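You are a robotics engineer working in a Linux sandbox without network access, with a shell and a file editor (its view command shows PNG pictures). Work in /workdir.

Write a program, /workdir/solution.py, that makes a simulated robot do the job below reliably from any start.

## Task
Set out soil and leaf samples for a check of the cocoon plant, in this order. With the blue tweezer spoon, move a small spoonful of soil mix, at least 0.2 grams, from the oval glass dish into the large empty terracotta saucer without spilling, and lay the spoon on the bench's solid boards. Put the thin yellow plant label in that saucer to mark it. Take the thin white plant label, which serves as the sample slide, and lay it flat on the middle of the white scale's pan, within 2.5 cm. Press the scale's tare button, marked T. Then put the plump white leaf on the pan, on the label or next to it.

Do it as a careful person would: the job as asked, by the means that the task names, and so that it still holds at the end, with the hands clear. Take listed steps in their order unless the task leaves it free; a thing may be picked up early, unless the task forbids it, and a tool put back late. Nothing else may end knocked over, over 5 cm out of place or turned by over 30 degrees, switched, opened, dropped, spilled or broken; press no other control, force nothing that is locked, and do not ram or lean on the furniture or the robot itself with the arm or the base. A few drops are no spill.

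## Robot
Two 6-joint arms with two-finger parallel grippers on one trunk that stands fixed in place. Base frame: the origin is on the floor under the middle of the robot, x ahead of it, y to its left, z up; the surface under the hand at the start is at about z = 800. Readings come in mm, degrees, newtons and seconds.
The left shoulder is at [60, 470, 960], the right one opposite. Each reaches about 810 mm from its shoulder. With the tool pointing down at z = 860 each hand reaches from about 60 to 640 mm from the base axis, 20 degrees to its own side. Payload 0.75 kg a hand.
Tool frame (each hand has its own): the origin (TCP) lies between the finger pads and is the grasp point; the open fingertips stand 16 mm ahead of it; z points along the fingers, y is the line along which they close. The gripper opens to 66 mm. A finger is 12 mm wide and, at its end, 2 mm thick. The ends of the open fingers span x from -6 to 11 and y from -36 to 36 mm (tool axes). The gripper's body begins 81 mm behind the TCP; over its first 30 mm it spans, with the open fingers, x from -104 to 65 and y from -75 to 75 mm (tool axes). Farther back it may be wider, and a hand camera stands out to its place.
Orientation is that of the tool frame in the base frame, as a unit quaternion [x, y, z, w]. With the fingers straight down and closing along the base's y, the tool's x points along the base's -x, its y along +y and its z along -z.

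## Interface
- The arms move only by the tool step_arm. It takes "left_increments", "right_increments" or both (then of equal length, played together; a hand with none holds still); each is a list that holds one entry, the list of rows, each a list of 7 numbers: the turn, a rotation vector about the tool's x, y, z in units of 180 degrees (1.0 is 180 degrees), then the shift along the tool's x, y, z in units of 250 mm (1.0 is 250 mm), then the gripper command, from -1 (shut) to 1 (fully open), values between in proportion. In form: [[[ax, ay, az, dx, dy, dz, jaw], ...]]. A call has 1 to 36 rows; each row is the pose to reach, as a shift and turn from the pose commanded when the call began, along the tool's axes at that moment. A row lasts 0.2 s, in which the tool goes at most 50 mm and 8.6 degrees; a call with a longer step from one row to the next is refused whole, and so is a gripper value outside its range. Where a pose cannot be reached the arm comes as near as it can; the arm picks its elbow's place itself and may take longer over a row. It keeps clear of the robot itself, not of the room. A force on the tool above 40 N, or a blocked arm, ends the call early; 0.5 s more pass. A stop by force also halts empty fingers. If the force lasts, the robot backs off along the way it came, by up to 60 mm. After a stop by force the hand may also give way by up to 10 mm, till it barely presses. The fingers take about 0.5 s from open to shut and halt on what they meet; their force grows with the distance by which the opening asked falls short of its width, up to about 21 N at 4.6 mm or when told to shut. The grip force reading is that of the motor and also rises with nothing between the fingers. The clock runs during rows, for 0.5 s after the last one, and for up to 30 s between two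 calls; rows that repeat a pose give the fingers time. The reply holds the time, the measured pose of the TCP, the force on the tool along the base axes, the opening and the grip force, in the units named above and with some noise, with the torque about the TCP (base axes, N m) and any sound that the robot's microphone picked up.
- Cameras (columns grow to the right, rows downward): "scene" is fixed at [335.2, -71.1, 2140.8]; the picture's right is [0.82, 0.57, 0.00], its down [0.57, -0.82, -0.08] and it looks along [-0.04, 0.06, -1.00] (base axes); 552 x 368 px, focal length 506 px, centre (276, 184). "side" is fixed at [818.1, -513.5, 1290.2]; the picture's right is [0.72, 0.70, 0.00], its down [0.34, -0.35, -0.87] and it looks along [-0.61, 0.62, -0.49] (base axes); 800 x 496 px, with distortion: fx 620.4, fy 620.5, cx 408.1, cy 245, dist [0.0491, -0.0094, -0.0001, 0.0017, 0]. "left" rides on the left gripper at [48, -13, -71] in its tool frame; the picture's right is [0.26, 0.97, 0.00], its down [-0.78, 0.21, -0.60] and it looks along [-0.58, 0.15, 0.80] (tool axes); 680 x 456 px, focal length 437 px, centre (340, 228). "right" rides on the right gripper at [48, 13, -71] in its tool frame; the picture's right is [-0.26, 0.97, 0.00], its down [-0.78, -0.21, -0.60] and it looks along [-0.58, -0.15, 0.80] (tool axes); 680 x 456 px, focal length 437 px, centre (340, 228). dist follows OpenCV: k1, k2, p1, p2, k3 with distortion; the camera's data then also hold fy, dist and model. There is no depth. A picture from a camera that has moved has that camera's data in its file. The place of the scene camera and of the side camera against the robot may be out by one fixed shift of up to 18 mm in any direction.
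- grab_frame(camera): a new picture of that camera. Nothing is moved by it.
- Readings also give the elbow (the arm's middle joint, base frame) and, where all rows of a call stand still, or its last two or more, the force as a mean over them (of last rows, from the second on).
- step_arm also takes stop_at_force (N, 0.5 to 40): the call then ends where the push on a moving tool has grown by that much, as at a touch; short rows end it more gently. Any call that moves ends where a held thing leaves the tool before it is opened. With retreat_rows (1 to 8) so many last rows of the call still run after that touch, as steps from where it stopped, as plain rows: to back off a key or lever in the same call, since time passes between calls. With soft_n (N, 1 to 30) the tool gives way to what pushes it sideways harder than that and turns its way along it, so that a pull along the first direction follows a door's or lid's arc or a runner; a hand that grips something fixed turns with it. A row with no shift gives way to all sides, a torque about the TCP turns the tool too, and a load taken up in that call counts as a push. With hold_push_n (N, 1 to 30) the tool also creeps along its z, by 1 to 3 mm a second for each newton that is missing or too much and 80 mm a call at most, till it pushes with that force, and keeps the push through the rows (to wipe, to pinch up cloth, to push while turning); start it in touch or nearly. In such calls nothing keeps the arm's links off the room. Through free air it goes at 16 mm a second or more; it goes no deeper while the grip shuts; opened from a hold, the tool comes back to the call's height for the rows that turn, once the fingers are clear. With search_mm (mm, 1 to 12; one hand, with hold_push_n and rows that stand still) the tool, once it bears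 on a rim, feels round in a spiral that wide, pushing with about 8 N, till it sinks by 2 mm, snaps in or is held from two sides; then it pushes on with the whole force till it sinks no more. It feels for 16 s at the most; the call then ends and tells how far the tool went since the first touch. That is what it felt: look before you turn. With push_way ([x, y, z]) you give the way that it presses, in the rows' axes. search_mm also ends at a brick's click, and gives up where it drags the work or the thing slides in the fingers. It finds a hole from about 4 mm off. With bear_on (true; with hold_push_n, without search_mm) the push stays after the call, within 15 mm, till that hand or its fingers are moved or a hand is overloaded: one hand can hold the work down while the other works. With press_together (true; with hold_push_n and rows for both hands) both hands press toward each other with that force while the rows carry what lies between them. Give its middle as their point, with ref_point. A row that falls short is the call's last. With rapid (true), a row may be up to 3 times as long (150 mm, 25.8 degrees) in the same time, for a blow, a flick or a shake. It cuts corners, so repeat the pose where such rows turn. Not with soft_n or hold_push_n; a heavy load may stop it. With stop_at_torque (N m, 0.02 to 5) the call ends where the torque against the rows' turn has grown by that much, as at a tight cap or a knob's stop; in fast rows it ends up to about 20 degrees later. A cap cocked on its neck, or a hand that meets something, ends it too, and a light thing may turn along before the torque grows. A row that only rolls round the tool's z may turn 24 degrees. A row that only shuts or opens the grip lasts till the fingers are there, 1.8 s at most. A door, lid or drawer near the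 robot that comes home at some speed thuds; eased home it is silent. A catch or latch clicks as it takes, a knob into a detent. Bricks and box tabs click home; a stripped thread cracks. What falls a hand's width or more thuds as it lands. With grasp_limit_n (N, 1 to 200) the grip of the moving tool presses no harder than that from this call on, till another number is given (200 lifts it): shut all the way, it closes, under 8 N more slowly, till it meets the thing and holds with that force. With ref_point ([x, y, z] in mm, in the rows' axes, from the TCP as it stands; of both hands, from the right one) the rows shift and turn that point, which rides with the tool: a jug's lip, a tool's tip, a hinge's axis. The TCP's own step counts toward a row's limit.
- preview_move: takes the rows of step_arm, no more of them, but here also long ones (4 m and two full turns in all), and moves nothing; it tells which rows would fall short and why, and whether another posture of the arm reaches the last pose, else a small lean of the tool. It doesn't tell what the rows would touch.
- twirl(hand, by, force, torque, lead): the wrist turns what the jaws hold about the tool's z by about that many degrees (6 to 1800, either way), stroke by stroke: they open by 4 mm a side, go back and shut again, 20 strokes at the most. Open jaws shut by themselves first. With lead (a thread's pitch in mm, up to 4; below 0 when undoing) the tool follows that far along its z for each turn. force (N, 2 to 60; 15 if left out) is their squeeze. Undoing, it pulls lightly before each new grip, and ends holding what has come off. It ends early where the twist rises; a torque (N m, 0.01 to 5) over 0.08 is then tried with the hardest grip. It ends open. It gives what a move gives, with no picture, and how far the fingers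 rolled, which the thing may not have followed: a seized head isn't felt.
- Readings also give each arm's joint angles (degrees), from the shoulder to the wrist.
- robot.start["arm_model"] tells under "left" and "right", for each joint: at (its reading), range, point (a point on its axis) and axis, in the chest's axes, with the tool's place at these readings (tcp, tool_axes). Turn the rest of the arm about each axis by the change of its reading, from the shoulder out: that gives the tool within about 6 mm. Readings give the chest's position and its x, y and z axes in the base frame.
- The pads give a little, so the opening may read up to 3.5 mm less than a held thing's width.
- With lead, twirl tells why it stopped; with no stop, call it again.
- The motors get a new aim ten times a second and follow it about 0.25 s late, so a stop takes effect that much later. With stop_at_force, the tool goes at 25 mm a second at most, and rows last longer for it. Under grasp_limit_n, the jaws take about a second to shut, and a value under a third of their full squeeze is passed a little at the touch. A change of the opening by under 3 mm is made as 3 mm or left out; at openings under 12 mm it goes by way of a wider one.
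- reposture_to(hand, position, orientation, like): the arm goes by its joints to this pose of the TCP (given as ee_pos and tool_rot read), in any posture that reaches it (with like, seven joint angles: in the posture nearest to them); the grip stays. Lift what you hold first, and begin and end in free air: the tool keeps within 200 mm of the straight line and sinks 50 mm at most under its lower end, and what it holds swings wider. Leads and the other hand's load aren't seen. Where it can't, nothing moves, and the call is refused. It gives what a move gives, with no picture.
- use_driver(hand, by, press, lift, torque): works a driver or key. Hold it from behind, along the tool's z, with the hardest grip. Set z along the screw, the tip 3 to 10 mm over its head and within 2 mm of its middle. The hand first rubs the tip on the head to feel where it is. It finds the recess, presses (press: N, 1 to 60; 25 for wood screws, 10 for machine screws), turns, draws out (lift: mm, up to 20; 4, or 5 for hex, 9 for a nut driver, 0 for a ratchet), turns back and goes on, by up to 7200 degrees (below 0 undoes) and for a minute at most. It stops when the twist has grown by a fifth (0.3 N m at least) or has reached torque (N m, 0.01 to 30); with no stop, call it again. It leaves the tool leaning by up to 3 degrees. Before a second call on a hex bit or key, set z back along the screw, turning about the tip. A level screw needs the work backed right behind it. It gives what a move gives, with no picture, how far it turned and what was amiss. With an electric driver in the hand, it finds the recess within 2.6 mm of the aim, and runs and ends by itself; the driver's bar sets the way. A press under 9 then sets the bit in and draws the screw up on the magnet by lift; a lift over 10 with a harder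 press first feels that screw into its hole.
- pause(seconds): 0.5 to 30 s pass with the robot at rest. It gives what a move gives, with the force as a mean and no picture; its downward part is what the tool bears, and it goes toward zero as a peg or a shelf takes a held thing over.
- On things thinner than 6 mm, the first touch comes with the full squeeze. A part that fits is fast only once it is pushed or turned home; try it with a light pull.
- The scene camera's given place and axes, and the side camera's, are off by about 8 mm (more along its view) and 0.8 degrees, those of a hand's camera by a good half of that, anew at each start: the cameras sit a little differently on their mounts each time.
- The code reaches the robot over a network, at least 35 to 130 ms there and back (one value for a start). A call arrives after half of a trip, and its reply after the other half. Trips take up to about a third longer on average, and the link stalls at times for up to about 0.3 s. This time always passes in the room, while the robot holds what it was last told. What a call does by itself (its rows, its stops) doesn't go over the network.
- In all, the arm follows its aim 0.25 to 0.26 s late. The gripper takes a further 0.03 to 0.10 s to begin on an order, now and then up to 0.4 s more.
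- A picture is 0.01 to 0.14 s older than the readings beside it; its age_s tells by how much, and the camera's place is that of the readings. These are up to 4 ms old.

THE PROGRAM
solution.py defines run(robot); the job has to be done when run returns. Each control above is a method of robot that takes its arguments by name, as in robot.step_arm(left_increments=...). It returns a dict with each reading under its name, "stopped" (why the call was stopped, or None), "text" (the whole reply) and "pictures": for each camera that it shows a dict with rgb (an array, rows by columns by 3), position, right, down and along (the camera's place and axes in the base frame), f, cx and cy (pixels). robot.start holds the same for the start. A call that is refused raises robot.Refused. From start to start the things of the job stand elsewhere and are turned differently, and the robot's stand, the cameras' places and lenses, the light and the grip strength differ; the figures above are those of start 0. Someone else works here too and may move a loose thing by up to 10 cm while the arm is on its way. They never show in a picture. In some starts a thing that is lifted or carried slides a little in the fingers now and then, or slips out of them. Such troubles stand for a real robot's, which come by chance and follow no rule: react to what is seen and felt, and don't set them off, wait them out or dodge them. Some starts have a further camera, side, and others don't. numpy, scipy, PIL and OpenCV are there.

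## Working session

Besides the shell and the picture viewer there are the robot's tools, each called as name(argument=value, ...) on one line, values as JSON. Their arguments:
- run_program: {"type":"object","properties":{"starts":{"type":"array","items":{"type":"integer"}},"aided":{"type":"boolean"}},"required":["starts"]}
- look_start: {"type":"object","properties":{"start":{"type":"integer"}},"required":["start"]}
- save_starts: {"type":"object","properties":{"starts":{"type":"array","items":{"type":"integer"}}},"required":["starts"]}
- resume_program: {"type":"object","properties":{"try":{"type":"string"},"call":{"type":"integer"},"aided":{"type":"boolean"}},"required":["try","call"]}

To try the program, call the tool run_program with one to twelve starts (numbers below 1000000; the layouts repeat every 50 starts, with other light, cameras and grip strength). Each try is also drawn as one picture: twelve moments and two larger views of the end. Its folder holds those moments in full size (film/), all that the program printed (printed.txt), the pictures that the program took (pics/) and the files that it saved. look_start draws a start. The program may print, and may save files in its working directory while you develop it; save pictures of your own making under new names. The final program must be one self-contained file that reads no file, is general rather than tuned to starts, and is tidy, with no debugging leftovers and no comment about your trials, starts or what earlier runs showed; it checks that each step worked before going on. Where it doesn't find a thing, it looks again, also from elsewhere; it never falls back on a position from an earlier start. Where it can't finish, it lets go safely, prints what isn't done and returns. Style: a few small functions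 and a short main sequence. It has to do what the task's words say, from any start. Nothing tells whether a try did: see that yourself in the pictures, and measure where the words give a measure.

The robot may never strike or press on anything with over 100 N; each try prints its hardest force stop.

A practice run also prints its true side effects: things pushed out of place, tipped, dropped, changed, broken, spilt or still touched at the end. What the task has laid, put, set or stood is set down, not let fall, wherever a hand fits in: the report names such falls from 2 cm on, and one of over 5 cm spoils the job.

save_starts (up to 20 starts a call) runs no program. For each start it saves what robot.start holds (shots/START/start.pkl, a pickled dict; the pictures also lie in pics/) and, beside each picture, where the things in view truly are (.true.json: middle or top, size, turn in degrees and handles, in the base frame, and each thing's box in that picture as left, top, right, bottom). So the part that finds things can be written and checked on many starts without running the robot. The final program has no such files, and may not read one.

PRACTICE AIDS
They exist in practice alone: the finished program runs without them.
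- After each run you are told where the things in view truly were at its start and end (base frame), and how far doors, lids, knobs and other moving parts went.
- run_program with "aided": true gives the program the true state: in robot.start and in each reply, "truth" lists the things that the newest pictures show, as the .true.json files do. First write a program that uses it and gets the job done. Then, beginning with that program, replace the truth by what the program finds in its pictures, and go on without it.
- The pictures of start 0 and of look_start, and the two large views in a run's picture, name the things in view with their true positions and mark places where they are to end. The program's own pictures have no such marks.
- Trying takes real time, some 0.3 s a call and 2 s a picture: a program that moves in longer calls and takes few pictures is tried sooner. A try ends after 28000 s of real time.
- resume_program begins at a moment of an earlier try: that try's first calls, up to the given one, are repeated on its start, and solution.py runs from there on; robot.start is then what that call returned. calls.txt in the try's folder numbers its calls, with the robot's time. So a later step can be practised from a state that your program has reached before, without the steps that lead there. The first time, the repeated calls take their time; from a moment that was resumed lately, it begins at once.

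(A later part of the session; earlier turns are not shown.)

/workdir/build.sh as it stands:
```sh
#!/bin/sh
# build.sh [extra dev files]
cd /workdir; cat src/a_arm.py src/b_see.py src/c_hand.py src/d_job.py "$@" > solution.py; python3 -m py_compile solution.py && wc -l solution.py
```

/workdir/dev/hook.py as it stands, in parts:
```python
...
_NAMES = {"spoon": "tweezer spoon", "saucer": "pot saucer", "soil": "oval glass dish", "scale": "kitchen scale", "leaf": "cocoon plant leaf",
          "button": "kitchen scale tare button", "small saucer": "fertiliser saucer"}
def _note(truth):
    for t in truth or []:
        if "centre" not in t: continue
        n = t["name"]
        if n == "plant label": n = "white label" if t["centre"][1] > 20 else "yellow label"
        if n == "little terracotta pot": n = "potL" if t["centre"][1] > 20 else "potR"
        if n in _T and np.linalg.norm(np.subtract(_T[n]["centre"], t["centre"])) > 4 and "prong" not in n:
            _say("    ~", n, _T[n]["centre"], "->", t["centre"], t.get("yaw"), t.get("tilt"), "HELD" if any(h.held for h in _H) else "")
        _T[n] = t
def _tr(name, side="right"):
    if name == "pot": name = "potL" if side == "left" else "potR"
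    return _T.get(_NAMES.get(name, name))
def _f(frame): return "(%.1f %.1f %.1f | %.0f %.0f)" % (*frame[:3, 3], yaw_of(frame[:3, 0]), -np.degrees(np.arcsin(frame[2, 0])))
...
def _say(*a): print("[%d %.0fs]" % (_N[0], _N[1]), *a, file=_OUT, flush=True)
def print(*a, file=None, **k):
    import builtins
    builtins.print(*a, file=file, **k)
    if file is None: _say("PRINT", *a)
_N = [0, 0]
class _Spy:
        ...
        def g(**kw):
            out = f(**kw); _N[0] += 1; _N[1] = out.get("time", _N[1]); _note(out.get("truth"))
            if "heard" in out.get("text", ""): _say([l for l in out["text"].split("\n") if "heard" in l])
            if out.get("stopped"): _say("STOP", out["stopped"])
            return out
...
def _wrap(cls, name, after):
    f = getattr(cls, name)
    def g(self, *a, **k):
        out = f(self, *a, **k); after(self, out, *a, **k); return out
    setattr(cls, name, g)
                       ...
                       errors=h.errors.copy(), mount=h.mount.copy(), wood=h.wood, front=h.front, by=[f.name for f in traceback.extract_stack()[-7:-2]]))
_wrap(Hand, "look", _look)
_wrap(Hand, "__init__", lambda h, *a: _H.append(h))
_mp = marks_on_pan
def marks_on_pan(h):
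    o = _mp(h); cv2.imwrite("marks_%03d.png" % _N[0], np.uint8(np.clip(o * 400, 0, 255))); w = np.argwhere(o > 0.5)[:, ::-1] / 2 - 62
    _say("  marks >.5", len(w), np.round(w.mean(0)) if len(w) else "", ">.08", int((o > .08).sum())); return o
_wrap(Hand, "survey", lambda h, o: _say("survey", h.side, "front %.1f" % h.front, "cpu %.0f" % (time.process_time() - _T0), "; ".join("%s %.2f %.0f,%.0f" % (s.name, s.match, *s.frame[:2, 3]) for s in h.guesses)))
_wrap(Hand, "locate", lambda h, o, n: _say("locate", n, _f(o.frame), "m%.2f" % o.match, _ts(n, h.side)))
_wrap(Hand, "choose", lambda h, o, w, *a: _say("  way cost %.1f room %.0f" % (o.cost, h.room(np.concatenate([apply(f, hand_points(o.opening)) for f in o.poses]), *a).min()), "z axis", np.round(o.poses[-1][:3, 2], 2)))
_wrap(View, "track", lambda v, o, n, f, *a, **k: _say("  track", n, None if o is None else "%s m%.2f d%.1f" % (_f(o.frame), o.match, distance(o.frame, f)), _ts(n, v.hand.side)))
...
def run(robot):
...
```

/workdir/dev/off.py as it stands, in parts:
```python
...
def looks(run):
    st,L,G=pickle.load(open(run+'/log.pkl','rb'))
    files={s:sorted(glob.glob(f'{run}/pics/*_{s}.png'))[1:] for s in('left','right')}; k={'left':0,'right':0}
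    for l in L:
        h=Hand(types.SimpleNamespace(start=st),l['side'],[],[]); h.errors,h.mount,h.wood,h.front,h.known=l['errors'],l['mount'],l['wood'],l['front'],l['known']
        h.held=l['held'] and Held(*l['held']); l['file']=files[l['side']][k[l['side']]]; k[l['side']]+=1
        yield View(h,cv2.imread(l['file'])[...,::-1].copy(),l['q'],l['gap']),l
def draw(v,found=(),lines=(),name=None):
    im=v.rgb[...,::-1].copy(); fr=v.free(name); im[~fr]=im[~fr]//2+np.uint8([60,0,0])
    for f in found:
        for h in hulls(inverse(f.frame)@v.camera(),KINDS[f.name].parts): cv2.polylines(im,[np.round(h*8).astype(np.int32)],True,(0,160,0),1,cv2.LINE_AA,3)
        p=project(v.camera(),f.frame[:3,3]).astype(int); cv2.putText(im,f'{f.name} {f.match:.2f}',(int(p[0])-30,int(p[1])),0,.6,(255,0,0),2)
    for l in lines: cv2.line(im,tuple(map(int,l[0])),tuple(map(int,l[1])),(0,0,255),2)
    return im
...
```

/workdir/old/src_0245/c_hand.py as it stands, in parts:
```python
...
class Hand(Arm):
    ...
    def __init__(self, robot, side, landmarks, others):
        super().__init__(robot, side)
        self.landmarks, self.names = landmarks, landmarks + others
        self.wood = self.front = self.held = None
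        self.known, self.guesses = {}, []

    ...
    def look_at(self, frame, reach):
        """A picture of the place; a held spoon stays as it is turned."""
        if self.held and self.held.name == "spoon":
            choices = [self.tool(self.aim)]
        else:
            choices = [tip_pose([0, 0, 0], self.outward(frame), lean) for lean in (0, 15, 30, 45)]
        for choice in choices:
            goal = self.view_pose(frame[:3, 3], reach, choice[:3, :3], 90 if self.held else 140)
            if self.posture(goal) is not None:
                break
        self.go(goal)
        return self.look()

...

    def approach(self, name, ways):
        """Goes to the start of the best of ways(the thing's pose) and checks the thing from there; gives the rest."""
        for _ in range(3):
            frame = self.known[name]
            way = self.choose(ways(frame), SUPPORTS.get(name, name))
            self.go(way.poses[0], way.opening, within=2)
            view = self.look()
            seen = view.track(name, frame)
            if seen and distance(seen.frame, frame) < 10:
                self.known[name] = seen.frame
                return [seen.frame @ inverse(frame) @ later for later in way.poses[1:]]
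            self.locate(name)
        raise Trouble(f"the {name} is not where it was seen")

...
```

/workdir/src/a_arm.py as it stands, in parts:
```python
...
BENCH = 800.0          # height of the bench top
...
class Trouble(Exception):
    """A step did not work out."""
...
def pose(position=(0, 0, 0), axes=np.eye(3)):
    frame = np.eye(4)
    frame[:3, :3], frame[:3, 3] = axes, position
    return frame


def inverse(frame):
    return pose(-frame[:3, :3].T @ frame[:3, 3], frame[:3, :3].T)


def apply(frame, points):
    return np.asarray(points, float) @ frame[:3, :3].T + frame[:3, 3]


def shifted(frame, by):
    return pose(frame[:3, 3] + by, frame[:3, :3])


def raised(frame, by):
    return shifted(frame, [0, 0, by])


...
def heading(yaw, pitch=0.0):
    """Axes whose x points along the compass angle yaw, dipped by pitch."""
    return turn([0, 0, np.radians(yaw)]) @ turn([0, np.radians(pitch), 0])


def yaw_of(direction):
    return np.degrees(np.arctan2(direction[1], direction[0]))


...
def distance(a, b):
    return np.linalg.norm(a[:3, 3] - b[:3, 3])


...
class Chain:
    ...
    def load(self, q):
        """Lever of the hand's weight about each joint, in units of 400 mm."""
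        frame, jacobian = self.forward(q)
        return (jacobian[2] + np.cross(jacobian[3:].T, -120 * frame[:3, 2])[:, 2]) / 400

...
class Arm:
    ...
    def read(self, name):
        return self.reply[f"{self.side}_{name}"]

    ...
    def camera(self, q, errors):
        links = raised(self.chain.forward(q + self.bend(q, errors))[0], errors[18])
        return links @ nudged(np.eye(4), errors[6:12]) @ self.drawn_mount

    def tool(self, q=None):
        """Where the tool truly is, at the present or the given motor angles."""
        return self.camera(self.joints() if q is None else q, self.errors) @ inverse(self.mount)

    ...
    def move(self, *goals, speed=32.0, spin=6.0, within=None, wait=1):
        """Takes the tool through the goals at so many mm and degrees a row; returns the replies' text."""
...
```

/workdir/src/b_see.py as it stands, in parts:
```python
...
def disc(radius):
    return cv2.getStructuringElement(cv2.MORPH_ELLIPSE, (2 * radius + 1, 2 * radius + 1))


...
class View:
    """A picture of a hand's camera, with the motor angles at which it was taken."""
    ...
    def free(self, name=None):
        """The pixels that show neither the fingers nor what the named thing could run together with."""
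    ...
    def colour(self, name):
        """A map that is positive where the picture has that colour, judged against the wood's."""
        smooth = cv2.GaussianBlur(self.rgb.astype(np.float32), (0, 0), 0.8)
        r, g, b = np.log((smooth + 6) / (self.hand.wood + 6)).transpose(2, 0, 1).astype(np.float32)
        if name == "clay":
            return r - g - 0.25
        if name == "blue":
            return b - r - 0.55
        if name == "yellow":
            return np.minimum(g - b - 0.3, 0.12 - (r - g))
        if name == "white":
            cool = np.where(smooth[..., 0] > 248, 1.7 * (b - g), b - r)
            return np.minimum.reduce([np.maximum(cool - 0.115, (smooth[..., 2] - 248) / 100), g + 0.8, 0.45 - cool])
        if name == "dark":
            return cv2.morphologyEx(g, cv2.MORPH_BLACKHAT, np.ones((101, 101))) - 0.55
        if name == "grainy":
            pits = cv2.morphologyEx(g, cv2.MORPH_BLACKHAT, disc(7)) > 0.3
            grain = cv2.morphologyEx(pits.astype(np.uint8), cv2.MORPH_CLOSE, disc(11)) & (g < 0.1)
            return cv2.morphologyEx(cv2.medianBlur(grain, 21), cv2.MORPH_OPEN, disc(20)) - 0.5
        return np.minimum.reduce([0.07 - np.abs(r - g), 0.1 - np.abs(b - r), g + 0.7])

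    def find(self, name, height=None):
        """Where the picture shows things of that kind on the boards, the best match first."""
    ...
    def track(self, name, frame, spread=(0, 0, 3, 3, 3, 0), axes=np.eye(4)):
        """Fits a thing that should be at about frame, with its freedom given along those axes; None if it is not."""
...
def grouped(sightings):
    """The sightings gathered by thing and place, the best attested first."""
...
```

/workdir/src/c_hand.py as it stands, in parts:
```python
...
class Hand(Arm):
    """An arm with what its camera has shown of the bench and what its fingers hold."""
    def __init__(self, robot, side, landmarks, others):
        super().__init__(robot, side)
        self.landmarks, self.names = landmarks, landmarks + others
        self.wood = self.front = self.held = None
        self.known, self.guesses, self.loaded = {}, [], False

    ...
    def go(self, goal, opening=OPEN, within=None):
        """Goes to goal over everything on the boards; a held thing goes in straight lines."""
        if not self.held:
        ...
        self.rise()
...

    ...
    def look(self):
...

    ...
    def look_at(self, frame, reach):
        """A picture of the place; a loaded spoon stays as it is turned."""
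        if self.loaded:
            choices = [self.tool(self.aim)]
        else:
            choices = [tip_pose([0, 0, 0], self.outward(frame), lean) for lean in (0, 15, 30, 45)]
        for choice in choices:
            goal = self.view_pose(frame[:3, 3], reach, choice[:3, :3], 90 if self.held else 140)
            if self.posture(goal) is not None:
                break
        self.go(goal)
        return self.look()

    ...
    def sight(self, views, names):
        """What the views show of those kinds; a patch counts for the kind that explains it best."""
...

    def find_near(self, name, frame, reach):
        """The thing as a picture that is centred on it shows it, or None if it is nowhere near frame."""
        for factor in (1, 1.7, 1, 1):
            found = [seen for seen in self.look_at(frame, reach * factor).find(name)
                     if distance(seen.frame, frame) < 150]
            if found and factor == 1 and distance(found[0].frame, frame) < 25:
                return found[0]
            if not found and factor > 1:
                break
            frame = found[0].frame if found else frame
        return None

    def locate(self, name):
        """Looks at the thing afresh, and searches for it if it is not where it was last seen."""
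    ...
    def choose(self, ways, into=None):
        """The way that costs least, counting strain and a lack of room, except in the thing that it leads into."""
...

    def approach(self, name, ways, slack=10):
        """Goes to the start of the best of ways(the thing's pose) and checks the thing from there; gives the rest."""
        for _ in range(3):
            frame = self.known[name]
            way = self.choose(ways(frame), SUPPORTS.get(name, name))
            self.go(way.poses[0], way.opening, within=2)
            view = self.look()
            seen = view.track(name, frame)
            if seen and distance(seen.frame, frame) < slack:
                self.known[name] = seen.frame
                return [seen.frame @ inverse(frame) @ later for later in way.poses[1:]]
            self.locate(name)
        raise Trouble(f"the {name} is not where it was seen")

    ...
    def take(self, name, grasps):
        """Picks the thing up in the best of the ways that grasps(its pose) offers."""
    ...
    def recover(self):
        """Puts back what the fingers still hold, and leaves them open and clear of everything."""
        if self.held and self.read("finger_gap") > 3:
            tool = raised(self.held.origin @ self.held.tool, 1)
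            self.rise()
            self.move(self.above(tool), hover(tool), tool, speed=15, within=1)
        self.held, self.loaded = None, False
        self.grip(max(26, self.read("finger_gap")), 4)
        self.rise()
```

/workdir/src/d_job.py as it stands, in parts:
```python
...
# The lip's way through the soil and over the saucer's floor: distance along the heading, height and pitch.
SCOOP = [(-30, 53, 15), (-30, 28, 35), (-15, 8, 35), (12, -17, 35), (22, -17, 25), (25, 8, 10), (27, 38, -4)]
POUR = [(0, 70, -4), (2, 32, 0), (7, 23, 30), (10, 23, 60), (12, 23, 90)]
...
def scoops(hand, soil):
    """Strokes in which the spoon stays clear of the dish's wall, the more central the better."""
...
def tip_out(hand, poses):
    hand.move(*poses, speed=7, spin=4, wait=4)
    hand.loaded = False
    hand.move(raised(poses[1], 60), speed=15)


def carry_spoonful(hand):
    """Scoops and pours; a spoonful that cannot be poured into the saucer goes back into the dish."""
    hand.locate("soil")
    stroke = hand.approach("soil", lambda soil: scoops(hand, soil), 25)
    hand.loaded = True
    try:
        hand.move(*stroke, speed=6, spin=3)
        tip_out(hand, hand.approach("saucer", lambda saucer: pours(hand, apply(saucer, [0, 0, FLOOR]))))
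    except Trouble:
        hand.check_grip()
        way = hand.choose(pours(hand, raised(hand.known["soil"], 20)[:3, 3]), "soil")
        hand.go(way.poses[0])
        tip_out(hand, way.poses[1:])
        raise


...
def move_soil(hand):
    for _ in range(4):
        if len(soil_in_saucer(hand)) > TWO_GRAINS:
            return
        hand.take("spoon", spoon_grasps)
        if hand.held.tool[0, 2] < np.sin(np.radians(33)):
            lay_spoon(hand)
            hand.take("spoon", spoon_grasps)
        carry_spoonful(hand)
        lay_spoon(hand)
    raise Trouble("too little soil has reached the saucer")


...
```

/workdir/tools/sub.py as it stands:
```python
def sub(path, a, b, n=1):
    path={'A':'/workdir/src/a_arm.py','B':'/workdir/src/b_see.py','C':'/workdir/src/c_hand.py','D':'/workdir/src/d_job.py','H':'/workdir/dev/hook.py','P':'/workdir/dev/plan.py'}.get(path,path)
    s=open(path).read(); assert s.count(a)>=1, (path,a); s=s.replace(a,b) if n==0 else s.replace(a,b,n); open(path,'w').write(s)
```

```bash
cd /workdir && head -24 runs/018_start0/dev.txt | cut -c1-170; head -30 runs/018_start1/dev.txt | cut -c1-170; cat > /tmp/s1.py <<'E'
exec(open('/workdir/dev/off.py').read())
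ims=[]
for run in('runs/018_start0','runs/018_start1'):
    k=0
    for v,l in looks(run):
        if l['held'] and k<3 and ('find_near' in l['by'] and k<2 or 'approach' in l['by'][-2:] or run[-1]=='0'):
            k+=1; im=draw(v,v.find('soil'),name='soil'); m=v.colour('grainy')>0
            cv2.drawContours(im,cv2.findContours(m.astype(np.uint8),cv2.RETR_LIST,cv2.CHAIN_APPROX_NONE)[0],-1,(0,255,255),1); ims.append(im)
ims+=[ims[0]*0]*(6-len(ims))
cv2.imwrite('view/a.png',cv2.resize(np.vstack([np.hstack(ims[:3]),np.hstack(ims[3:6])]),None,fx=.75,fy=.75))
E
python3 /tmp/s1.py
```

```text
[24 42s] survey right front 222.8 cpu 10 saucer 1.00 434,-160; pot 0.95 574,-130; yellow label 0.96 576,-129; soil 0.93 412,36; spoon 0.82 273,-167; pot 0.77 430,-181; so
[26 56s] locate saucer (433.2 -159.9 800.0 | 86 -0) m0.99 true [430.0, -160.0, 810.0] y-90.0 t0
[26 56s]   granules 0 
[28 59s] locate spoon (272.2 -167.4 805.0 | 85 -0) m0.93 true [270.0, -167.0, 805.0] y85.0 t0
[28 59s]   way cost 0.0 room 52 z axis [ 0.05  0.61 -0.79]
[32 67s]   track spoon (272.4 -169.6 805.0 | 85 -0) m0.90 d2.2 true [270.0, -167.0, 805.0] y85.0 t0
[35 72s]   grip 0 -> 7.1 tip [ 273.3 -158.5  804.5]
[36 74s]     ~ tweezer spoon [270.0, -167.0, 806.0] -> [267.0, -185.0, 838.0] 85.0 1 HELD
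[37 76s]     ~ tweezer spoon [267.0, -185.0, 838.0] -> [268.0, -186.0, 934.0] 85.0 1 HELD
[38 80s]     ~ tweezer spoon [268.0, -186.0, 934.0] -> [294.0, -93.0, 1102.0] 55.0 24 HELD
[40 85s]     ~ tweezer spoon [294.0, -93.0, 1102.0] -> [119.0, -308.0, 1233.0] 55.0 9 HELD
[42 91s]     ~ tweezer spoon [119.0, -308.0, 1233.0] -> [283.0, -59.0, 1103.0] 59.0 24 HELD
[44 93s]     ~ tweezer spoon [283.0, -59.0, 1103.0] -> [341.0, -46.0, 1103.0] 55.0 24 HELD
[46 95s]     ~ tweezer spoon [341.0, -46.0, 1103.0] -> [261.0, -67.0, 1104.0] 60.0 24 HELD
[48 100s]     ~ tweezer spoon [261.0, -67.0, 1104.0] -> [163.0, -259.0, 1233.0] 53.0 10 HELD
[50 104s]     ~ tweezer spoon [163.0, -259.0, 1233.0] -> [273.0, -76.0, 1104.0] 59.0 24 HELD
[52 106s]     ~ tweezer spoon [273.0, -76.0, 1104.0] -> [338.0, -55.0, 1104.0] 54.0 25 HELD
[54 109s]     ~ tweezer spoon [338.0, -55.0, 1104.0] -> [268.0, -86.0, 1104.0] 58.0 24 HELD
[56 114s]     ~ tweezer spoon [268.0, -86.0, 1104.0] -> [108.0, -307.0, 1233.0] 58.0 10 HELD
[58 119s]     ~ tweezer spoon [108.0, -307.0, 1233.0] -> [288.0, -94.0, 1104.0] 56.0 24 HELD
[60 125s]     ~ tweezer spoon [288.0, -94.0, 1104.0] -> [119.0, -308.0, 1232.0] 55.0 10 HELD
[62 130s]     ~ tweezer spoon [119.0, -308.0, 1232.0] -> [283.0, -61.0, 1104.0] 59.0 24 HELD
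[64 132s]     ~ tweezer spoon [283.0, -61.0, 1104.0] -> [328.0, -43.0, 1105.0] 56.0 24 HELD
[66 134s]     ~ tweezer spoon [328.0, -43.0, 1105.0] -> [261.0, -67.0, 1105.0] 60.0 24 HELD
[24 42s] survey right front 216.2 cpu 10 saucer 0.99 415,-312; yellow label 0.96 570,-176; pot 0.85 569,-176; soil 0.97 404,-4; spoon 0.92 265,-288; soil 0.88 375,8; pot 
[26 56s] locate saucer (415.4 -312.1 800.0 | -149 -0) m0.99 true [418.0, -315.0, 810.0] y-179.0 t0
[26 56s]   granules 0 
[28 59s] locate spoon (264.9 -289.2 805.0 | 88 -0) m0.95 true [269.0, -293.0, 805.0] y88.0 t0
[28 59s]   way cost 0.0 room 36 z axis [ 0.02  0.62 -0.79]
[31 67s]   track spoon (265.0 -288.3 805.0 | 88 -0) m0.90 d0.8 true [269.0, -293.0, 805.0] y88.0 t0
[33 71s]   grip 0 -> 7.2 tip [ 266.6 -278.4  804.3]
[34 73s]     ~ tweezer spoon [270.0, -293.0, 805.0] -> [269.0, -308.0, 841.0] 88.0 0 HELD
[35 75s]     ~ tweezer spoon [269.0, -308.0, 841.0] -> [270.0, -310.0, 936.0] 88.0 0 HELD
[36 80s]     ~ tweezer spoon [270.0, -310.0, 936.0] -> [287.0, -124.0, 1103.0] 53.0 23 HELD
[38 85s]     ~ tweezer spoon [287.0, -124.0, 1103.0] -> [102.0, -328.0, 1237.0] 53.0 8 HELD
[40 90s]     ~ tweezer spoon [102.0, -328.0, 1237.0] -> [287.0, -94.0, 1104.0] 55.0 23 HELD
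[42 92s]     ~ tweezer spoon [287.0, -94.0, 1104.0] -> [281.0, -120.0, 1105.0] 54.0 23 HELD
[44 93s]     ~ tweezer spoon [281.0, -120.0, 1105.0] -> [264.0, -118.0, 1105.0] 56.0 23 HELD
[46 99s]     ~ tweezer spoon [264.0, -118.0, 1105.0] -> [101.0, -327.0, 1237.0] 53.0 8 HELD
[48 104s]     ~ tweezer spoon [101.0, -327.0, 1237.0] -> [280.0, -98.0, 1103.0] 55.0 23 HELD
[51 105s] locate soil (396.4 3.5 837.0 | 166 -0) m0.85 true [410.0, -5.0, 826.0] y0.0 t0
[51 105s]   way cost 6.0 room 71 z axis [ 0.17  0.64 -0.75]
[52 114s]     ~ tweezer spoon [280.0, -98.0, 1103.0] -> [410.0, -86.0, 909.0] 74.0 15 HELD
[53 114s]   track soil (413.8 39.9 837.0 | 149 -0) m0.70 d40.3 true [410.0, -5.0, 826.0] y0.0 t0
[54 115s]     ~ tweezer spoon [410.0, -85.0, 908.0] -> [412.0, -87.0, 941.0] 74.0 15 HELD
[55 119s]     ~ tweezer spoon [412.0, -87.0, 941.0] -> [282.0, -119.0, 1106.0] 54.0 23 HELD
[57 124s]     ~ tweezer spoon [282.0, -119.0, 1106.0] -> [100.0, -326.0, 1237.0] 54.0 8 HELD
[59 129s]     ~ tweezer spoon [100.0, -327.0, 1237.0] -> [263.0, -118.0, 1103.0] 56.0 23 HELD
[61 134s]     ~ tweezer spoon [263.0, -118.0, 1103.0] -> [90.0, -332.0, 1237.0] 56.0 8 HELD
[63 140s]     ~ tweezer spoon [90.0, -332.0, 1237.0] -> [281.0, -119.0, 1104.0] 54.0 23 HELD
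[65 145s]     ~ tweezer spoon [281.0, -119.0, 1104.0] -> [99.0, -327.0, 1237.0] 54.0 8 HELD
[67 150s]     ~ tweezer spoon [99.0, -327.0, 1237.0] -> [273.0, -105.0, 1103.0] 55.0 23 HELD
[71 153s]     ~ tweezer spoon [273.0, -105.0, 1104.0] -> [264.0, -118.0, 1105.0] 56.0 23 HELD
[73 158s]     ~ tweezer spoon [264.0, -118.0, 1105.0] -> [89.0, -334.0, 1238.0] 56.0 8 HELD
```

View /workdir/view/a.png

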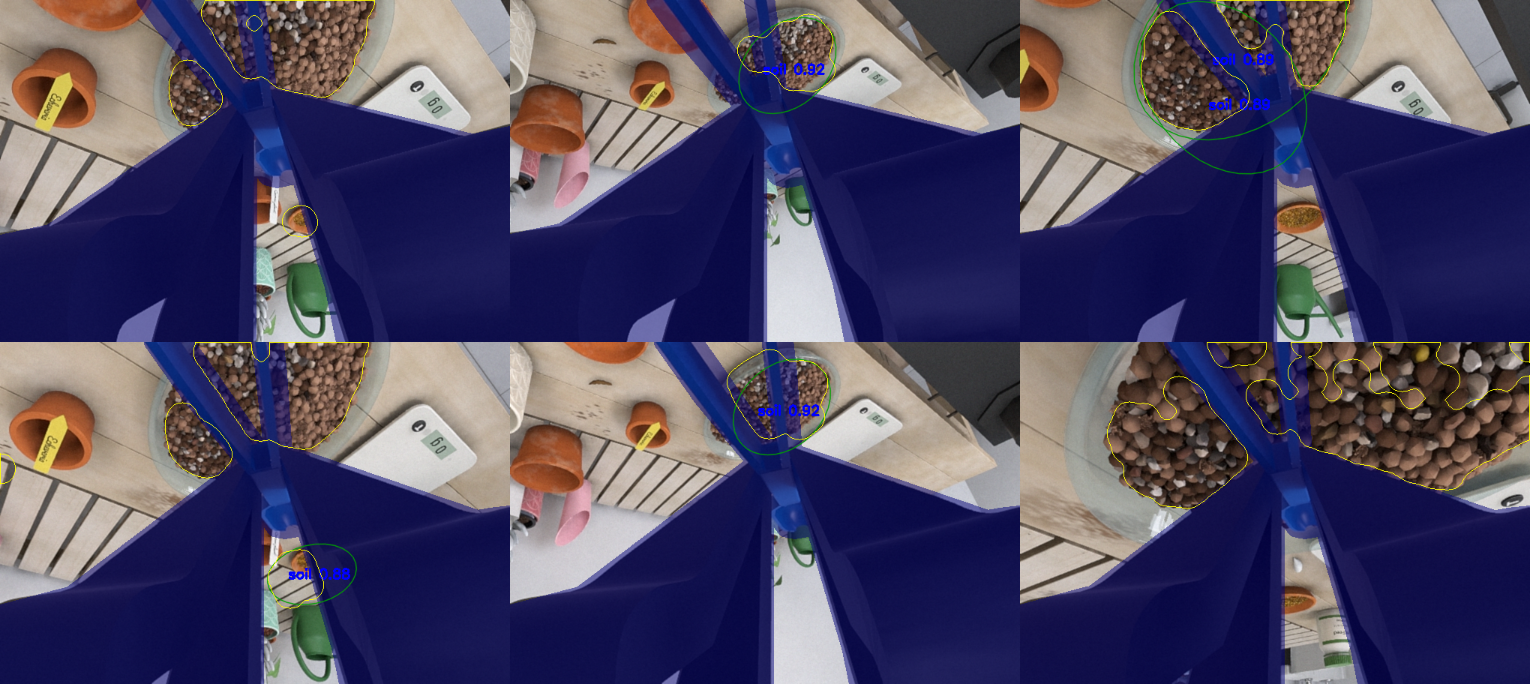

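```bash
cd /workdir && python3 - <<'E'
exec(open('/workdir/tools/sub.py').read())
sub('B','''            pits = cv2.morphologyEx(g, cv2.MORPH_BLACKHAT, disc(7)) > 0.3
            grain = cv2.morphologyEx(pits.astype(np.uint8), cv2.MORPH_CLOSE, disc(11)) & (g < 0.1)
            return cv2.morphologyEx(cv2.medianBlur(grain, 21), cv2.MORPH_OPEN, disc(20)) - 0.5
''','''            size = int(np.clip(2400 / (self.camera()[2, 3] - BENCH), 7, 16))
            pits = cv2.morphologyEx(g, cv2.MORPH_BLACKHAT, disc(size)) > 0.3
            grain = cv2.morphologyEx(pits.astype(np.uint8), cv2.MORPH_CLOSE, disc(size + 4)) & (g < 0.1) | ~self.free()
            return cv2.morphologyEx(cv2.medianBlur(grain, 21), cv2.MORPH_OPEN, disc(20)) - 0.5
''')
E
cat > /tmp/s2.py <<'E'
exec(open('/workdir/dev/off.py').read())
ims=[]
for run in('runs/018_start1','runs/017_start1','runs/017_start6','runs/016_start6','runs/014_start0'):
    k=0
    for v,l in looks(run):
        if not l['held']: continue
        E=v.hand.tool(v.q)@inverse(v.held.tool); t=l['truth']['oval glass dish']['centre']
        if not(abs(E[2,3]-908)<8 and np.linalg.norm(E[:2,3]-t[:2])<170): continue
        k+=1
        if k>3: continue
        sp=l['truth']['tweezer spoon']['centre']
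        fr=pose([t[0]+E[0,3]-sp[0],t[1]+E[1,3]-sp[1],837]) if 0 else pose([t[0]-4,t[1],837])
        s=v.track('soil',fr); o='%s ok: %s |'%(run[5:],s and '%.2f %.0f'%(s.match,distance(s.frame,fr)))
        for d in(30,60):
            for a in range(0,360,45):
                f2=shifted(fr,heading(a)[:,0]*d); s2=v.track('soil',f2); o+=' '+('%.0f'%distance(s2.frame,f2) if s2 else '-')
            o+=' |'
        print(o)
        im=draw(v,[s] if s else [],name='soil'); m=v.colour('grainy')>0
        cv2.drawContours(im,cv2.findContours(m.astype(np.uint8),cv2.RETR_LIST,cv2.CHAIN_APPROX_NONE)[0],-1,(0,255,255),1); ims.append(im[:260])
ims+=[ims[0]*0]*(12-len(ims))
cv2.imwrite('view/a.png',cv2.resize(np.vstack([np.hstack(ims[i:i+3]) for i in(0,3,6,9)]),None,fx=.75,fy=.75))
E
python3 /tmp/s2.py
```

```text
018_start1 ok: 0.92 25 | 39 21 4 21 39 50 55 51 | 65 44 34 46 64 79 84 79 |
018_start1 ok: 0.92 21 | 38 22 7 18 33 45 50 48 | 65 45 35 45 60 73 79 77 |
018_start1 ok: 0.92 22 | 38 21 6 20 35 46 51 48 | 64 44 34 46 61 74 81 77 |
017_start1 ok: 0.89 5 | 34 32 28 25 25 28 31 34 | - 55 61 55 55 57 39 63 |
017_start6 ok: 0.84 8 | 36 38 36 31 25 18 18 28 | 65 65 63 61 54 47 46 54 |
017_start6 ok: 0.82 7 | 39 37 36 32 26 14 16 27 | 64 67 66 62 56 43 36 55 |
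017_start6 ok: 0.88 7 | 34 37 36 32 26 19 18 27 | 64 67 57 61 56 48 47 55 |
```

View /workdir/view/a.png

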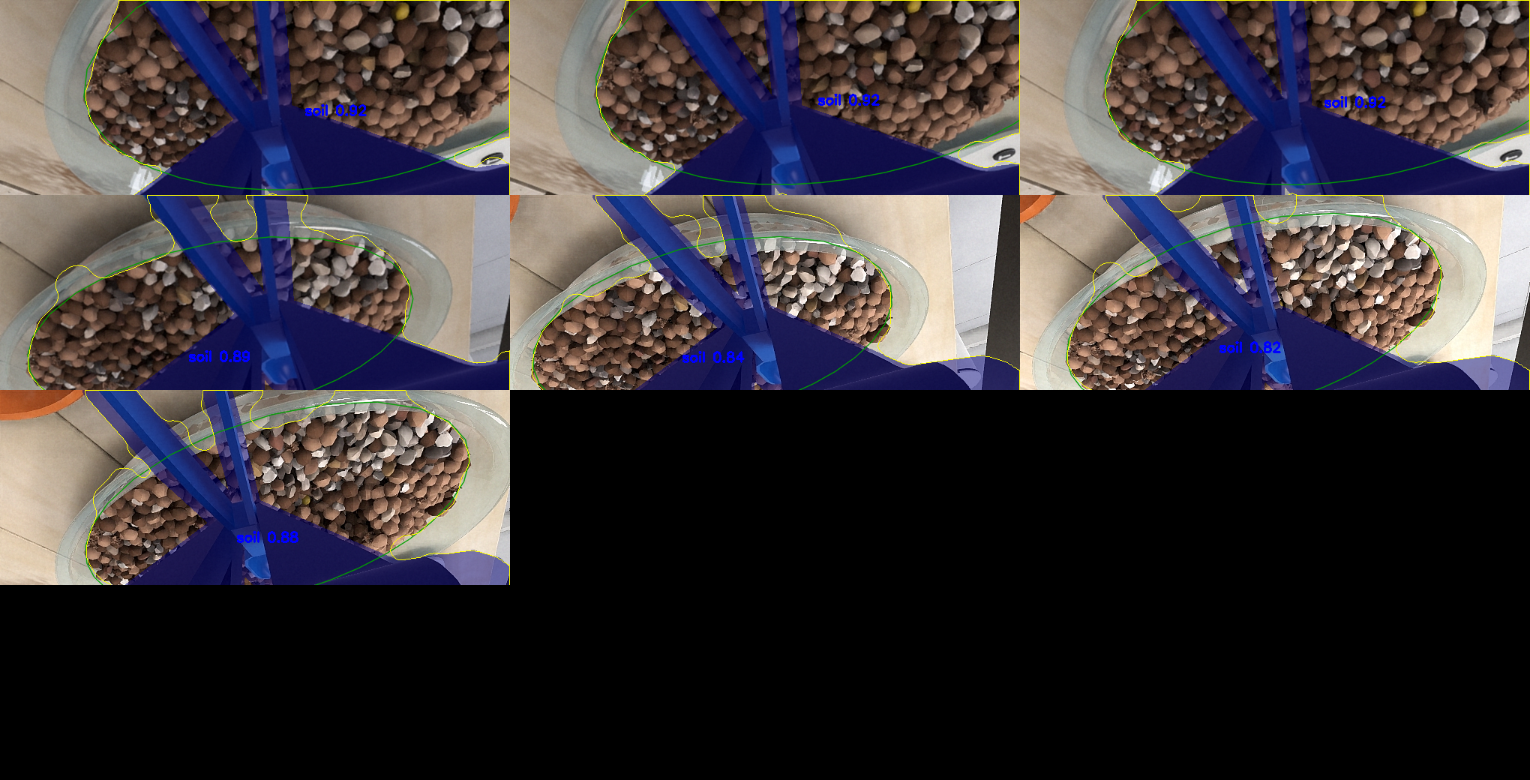

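```bash
cd /workdir && python3 - <<'E'
exec(open('/workdir/tools/sub.py').read())
sub('D','''    hand.locate("soil")
    stroke = hand.approach("soil", lambda soil: scoops(hand, soil), 25)
    hand.loaded = True
    try:
        hand.move(*stroke, speed=6, spin=3)
''','''    soil = hand.known["soil"]
    start, *stroke = hand.choose(scoops(hand, soil), "soil").poses
    hand.go(start, within=2)
    seen = hand.look().track("soil", soil)
    if not seen or distance(seen.frame, soil) > 25:
        raise Trouble("the dish is not where it was seen")
    try:
        hand.move(*stroke, speed=6, spin=3)
''')
sub('D','raised(hand.known["soil"], 20)[:3, 3]','soil[:3, 3] + [0, 0, 20]')
sub('D','''    hand.loaded = False
''','')
sub('D','''        hand.take("spoon", spoon_grasps)
        if hand.held.tool''','''        hand.locate("soil")
        hand.take("spoon", spoon_grasps)
        if hand.held.tool''')
sub('D',"SCOOP = [(-30, 53, 15),","SCOOP = [(-85, 65, 20),")
sub('C',"self.known, self.guesses, self.loaded = {}, [], False","self.known, self.guesses = {}, []")
sub('C',"self.held, self.loaded = None, False","self.held = None")
sub('C','''a loaded spoon stays as it is turned."""
        if self.loaded:''','''a held spoon stays as it is turned."""
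        if self.held and self.held.name == "spoon":''')
sub('C',"def approach(self, name, ways, slack=10):","def approach(self, name, ways):")
sub('C',"distance(seen.frame, frame) < slack:","distance(seen.frame, frame) < 10:")
sub('H','''> 4 and "prong" not in n:
            _say("    ~", n, _T[n]["centre"], "->", t["centre"], t.get("yaw"), t.get("tilt"), "HELD" if any(h.held for h in _H) else "")''','''> 3 and "prong" not in n and not any(h.held and _NAMES.get(h.held.name, h.held.name) in (n, "") or h.held and "label" in h.held.name and "label" in n for h in _H):
            _say("    ~", n, _T[n]["centre"], "->", t["centre"], t.get("yaw"), t.get("tilt"))''')
sub('H','''        if n == "plant label": n = "white label" if t["centre"][1] > 20 else "yellow label"''','''        if n == "plant label": n = "white label" if t["centre"][1] > 20 else "yellow label"''')
sub('H','''_wrap(Hand, "look", _look)''','''_wrap(Hand, "look", _look)
_REL = {}
def _rel(h, *a, **k):
    if not h.held: return
    t = _tr(h.held.name)
    if t and t.get("_n") == _N[0]:
        E = h.tool() @ inverse(h.held.tool); r = apply(E, [0, 0, 0]) - t["centre"]
        _say("      held", h.held.name, np.round(-r @ E[:3, :3], 1), "yaw/tilt", t.get("yaw"), t.get("tilt"), "exp", _f(E), "gap", h.read("finger_gap"))
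_wrap(Hand, "look", _rel)''')
sub('H','''        _T[n] = t
''','''        _T[n] = dict(t, _n=_N[0])
''')
E
cat > /tmp/s3.py <<'E'
exec(open('/workdir/dev/off.py').read())
class F:
    def __init__(s,st): s.start=st
for f in sorted(glob.glob('/tmp/sv_*.pkl')):
    st,D,errors,mount,wood,front,tr=pickle.load(open(f,'rb'))
    h=Hand(F(st),'right',[],[]); h.errors,h.mount,h.wood,h.front=errors,mount,wood,front
    V=[View(h,rgb,q,66) for rgb,q in D]; c=tr['oval glass dish']
    print(f[8:-4],c['yaw'],'; '.join('%d: %.2f %s %.0f'%(len(g),g[0].match,(g[0].frame[:2,3]-c['centre'][:2]).round(),yaw_of(g[0].frame[:3,0])) for g in grouped(h.sight(V,['soil']))))
E
python3 /tmp/s3.py; ./build.sh dev/hook.py
```

```text
0 0.0 2: 0.93 [ 1. -9.] -169
113 0.0 1: 0.96 [-2.  0.] 180; 1: 0.94 [49. 21.] 64
125 180.0 2: 0.98 [-19.   9.] 158; 1: 0.84 [-31. -16.] 80; 1: 0.81 [208. 331.] -148
130 0.0 1: 0.92 [-1. -3.] -179; 1: 0.81 [-24. -35.] 125
16 0.0 2: 0.96 [-3. -3.] 178; 1: 0.81 [-34.  37.] 78
245 4.0 2: 0.97 [-5. -4.] -176
321 1.0 3: 0.96 [-15.   4.] 160
6 0.0 3: 0.97 [  5. -11.] -157; 1: 0.87 [-33. -13.] 119
8 -1.0 2: 0.95 [-7. -0.] 179; 1: 0.96 [40. 12.] 57; 1: 0.83 [-38. -11.] 97
9 0.0 1: 0.97 [-2. -3.] 179; 1: 0.94 [45. 10.] 54; 1: 0.87 [-40.  -3.] 91
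1225 solution.py
```

run_program(starts=[0,1], aided=true)

```text
start 0: the program ran to its end; ended at 539 s after 237 calls; force stops 0; side effects: none; picture: runs/019_start0/film.png
truly, at the start (base frame, mm): tweezer spoon middle [270.0, -167.0, 805.0], turned 85.0 degrees; oval glass dish middle [410.0, 45.0, 826.0], turned 0.0 degrees; pot saucer middle [430.0, -160.0, 810.0], turned -90.0 degrees; potting bench top [460.0, 0.0, 800.0], turned -90.0 degrees; plant label middle [570.0, -130.0, 861.0], turned 0.0 degrees; plant label middle [576.0, 220.0, 848.0], turned 0.0 degrees; kitchen scale pan top [408.0, 290.0, 818.0], turned -90.0 degrees; kitchen scale tare button middle [304.0, 235.0, 819.0], slid to -0.0 (shut 0.0, open 2.0); cocoon plant leaf middle [535.0, 279.0, 805.0], turned -129.0 degrees; sprung prong of the tweezer spoon middle [261.0, -194.0, 805.0], turned to -0.0 degrees (shut 0.0, open 15.0); kitchen scale middle [390.0, 290.0, 809.0], turned -90.0 degrees; little terracotta pot middle [570.0, -130.0, 830.0], turned -90.0 degrees; shrivelled leaf middle [543.0, -232.0, 803.0], turned -55.0 degrees; tool drawer middle [416.0, 0.0, 705.0], slid to 0.0 (shut 0.0, open 320.0); little terracotta pot middle [620.0, 220.0, 830.0], turned -90.0 degrees; cream glazed pot middle [575.0, -385.0, 858.0], turned -90.0 degrees
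truly, at the end (base frame, mm): tweezer spoon middle [269.0, -167.0, 805.0], turned 100.0 degrees; oval glass dish middle [410.0, 45.0, 826.0], turned 0.0 degrees; pot saucer middle [431.0, -159.0, 810.0], turned -90.0 degrees; potting bench top [460.0, 0.0, 800.0], turned -90.0 degrees; plant label middle [428.0, -167.0, 805.0], turned -1.0 degrees; plant label middle [409.0, 289.0, 818.0], turned -2.0 degrees; kitchen scale pan top [408.0, 290.0, 818.0], turned -90.0 degrees; kitchen scale tare button middle [304.0, 235.0, 819.0], slid to -0.0 (shut 0.0, open 2.0); cocoon plant leaf middle [534.0, 278.0, 805.0], turned -139.0 degrees; kitchen scale middle [390.0, 290.0, 809.0], turned -90.0 degrees; sprung prong of the tweezer spoon middle [267.0, -196.0, 805.0], turned to -0.0 degrees (shut 0.0, open 15.0); cream glazed pot middle [575.0, -385.0, 858.0], turned -90.0 degrees; lid middle [600.0, 555.0, 894.0], turned -90.0 degrees; shrivelled leaf middle [543.0, -232.0, 803.0], turned -55.0 degrees; pebble cup middle [575.0, -545.0, 838.0], turned -90.0 degrees; fertiliser jar middle [600.0, 555.0, 849.0], turned -90.0 degrees
truly, parts that move: kitchen scale tare button slides from 0 (shut) to 2 (open) mm: -0 at the start, -0 to 2 on the way, -0 at the end; sprung prong of the tweezer spoon turns from 0 (shut) to 15 (open) degrees: -0 at the start, -0 to -0 on the way, -0 at the end; tool drawer slides from 0 (shut) to 320 (open) mm: 0 at the start, 0 to 0 on the way, 0 at the end; cloth drawer slides from 0 (shut) to 320 (open) mm: 0 at the start, 0 to 0 on the way, 0 at the end
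add_leaf: the left hand cannot reach [ -35.  476. 1070.]
add_leaf: the left hand cannot reach [ -37.  478. 1070.]
add_leaf: the left hand cannot reach [ -36.  477. 1070.]
add_leaf: the left hand cannot reach [ -36.  477. 1070.]
Not done: leaf onto the pan

start 1: the program ran to its end; ended at 1268 s after 512 calls; force stops 0; side effects: none; picture: runs/019_start1/film.png
truly, at the start (base frame, mm): tweezer spoon middle [269.0, -293.0, 805.0], turned 88.0 degrees; oval glass dish middle [410.0, -5.0, 826.0], turned 0.0 degrees; pot saucer middle [418.0, -315.0, 810.0], turned -179.0 degrees; potting bench top [460.0, -50.0, 800.0], turned -90.0 degrees; plant label middle [570.0, -180.0, 861.0], turned 0.0 degrees; plant label middle [576.0, 170.0, 848.0], turned 0.0 degrees; kitchen scale pan top [408.0, 240.0, 818.0], turned -90.0 degrees; kitchen scale tare button middle [304.0, 185.0, 819.0], slid to -0.0 (shut 0.0, open 2.0); cocoon plant leaf middle [540.0, 227.0, 805.0], turned -112.0 degrees; kitchen scale middle [390.0, 240.0, 809.0], turned -90.0 degrees; sprung prong of the tweezer spoon middle [261.0, -321.0, 805.0], turned to -0.0 degrees (shut 0.0, open 15.0); little terracotta pot middle [620.0, 170.0, 830.0], turned -90.0 degrees; little terracotta pot middle [570.0, -180.0, 830.0], turned -90.0 degrees; fertiliser saucer middle [625.0, 340.0, 809.0], turned -90.0 degrees; shrivelled leaf middle [543.0, -282.0, 803.0], turned -55.0 degrees; tool drawer middle [416.0, -50.0, 705.0], slid to 0.0 (shut 0.0, open 320.0)
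truly, at the end (base frame, mm): tweezer spoon middle [266.0, -293.0, 805.0], turned 99.0 degrees; oval glass dish middle [410.0, -5.0, 826.0], turned 0.0 degrees; pot saucer middle [418.0, -315.0, 810.0], turned -179.0 degrees; potting bench top [460.0, -50.0, 800.0], turned -90.0 degrees; plant label middle [413.0, -321.0, 805.0], turned -30.0 degrees; plant label middle [410.0, 239.0, 818.0], turned -2.0 degrees; kitchen scale pan top [408.0, 240.0, 818.0], turned -90.0 degrees; kitchen scale tare button middle [304.0, 185.0, 819.0], slid to -0.0 (shut 0.0, open 2.0); cocoon plant leaf middle [540.0, 224.0, 805.0], turned -122.0 degrees; sprung prong of the tweezer spoon middle [264.0, -321.0, 805.0], turned to -0.0 degrees (shut 0.0, open 15.0); kitchen scale middle [390.0, 240.0, 809.0], turned -90.0 degrees; cream glazed pot middle [575.0, -435.0, 858.0], turned -90.0 degrees; lid middle [600.0, 505.0, 894.0], turned -90.0 degrees; shrivelled leaf middle [543.0, -282.0, 803.0], turned -55.0 degrees; fertiliser jar middle [600.0, 505.0, 849.0], turned -90.0 degrees; fertiliser saucer middle [625.0, 340.0, 809.0], turned -90.0 degrees
truly, parts that move: kitchen scale tare button slides from 0 (shut) to 2 (open) mm: -0 at the start, -0 to 2 on the way, -0 at the end; sprung prong of the tweezer spoon turns from 0 (shut) to 15 (open) degrees: -0 at the start, -0 to -0 on the way, -0 at the end; tool drawer slides from 0 (shut) to 320 (open) mm: 0 at the start, 0 to 0 on the way, 0 at the end; cloth drawer slides from 0 (shut) to 320 (open) mm: 0 at the start, 0 to 0 on the way, 0 at the end
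move_soil: too little soil has reached the saucer
move_soil: too little soil has reached the saucer
add_leaf: the left hand cannot reach [ -19.  475. 1059.]
add_leaf: the left hand cannot reach [ -19.  475. 1059.]
add_leaf: the left hand cannot reach [ -19.  475. 1059.]
add_leaf: the left hand cannot reach [ -19.  475. 1059.]
Not done: leaf onto the pan
```

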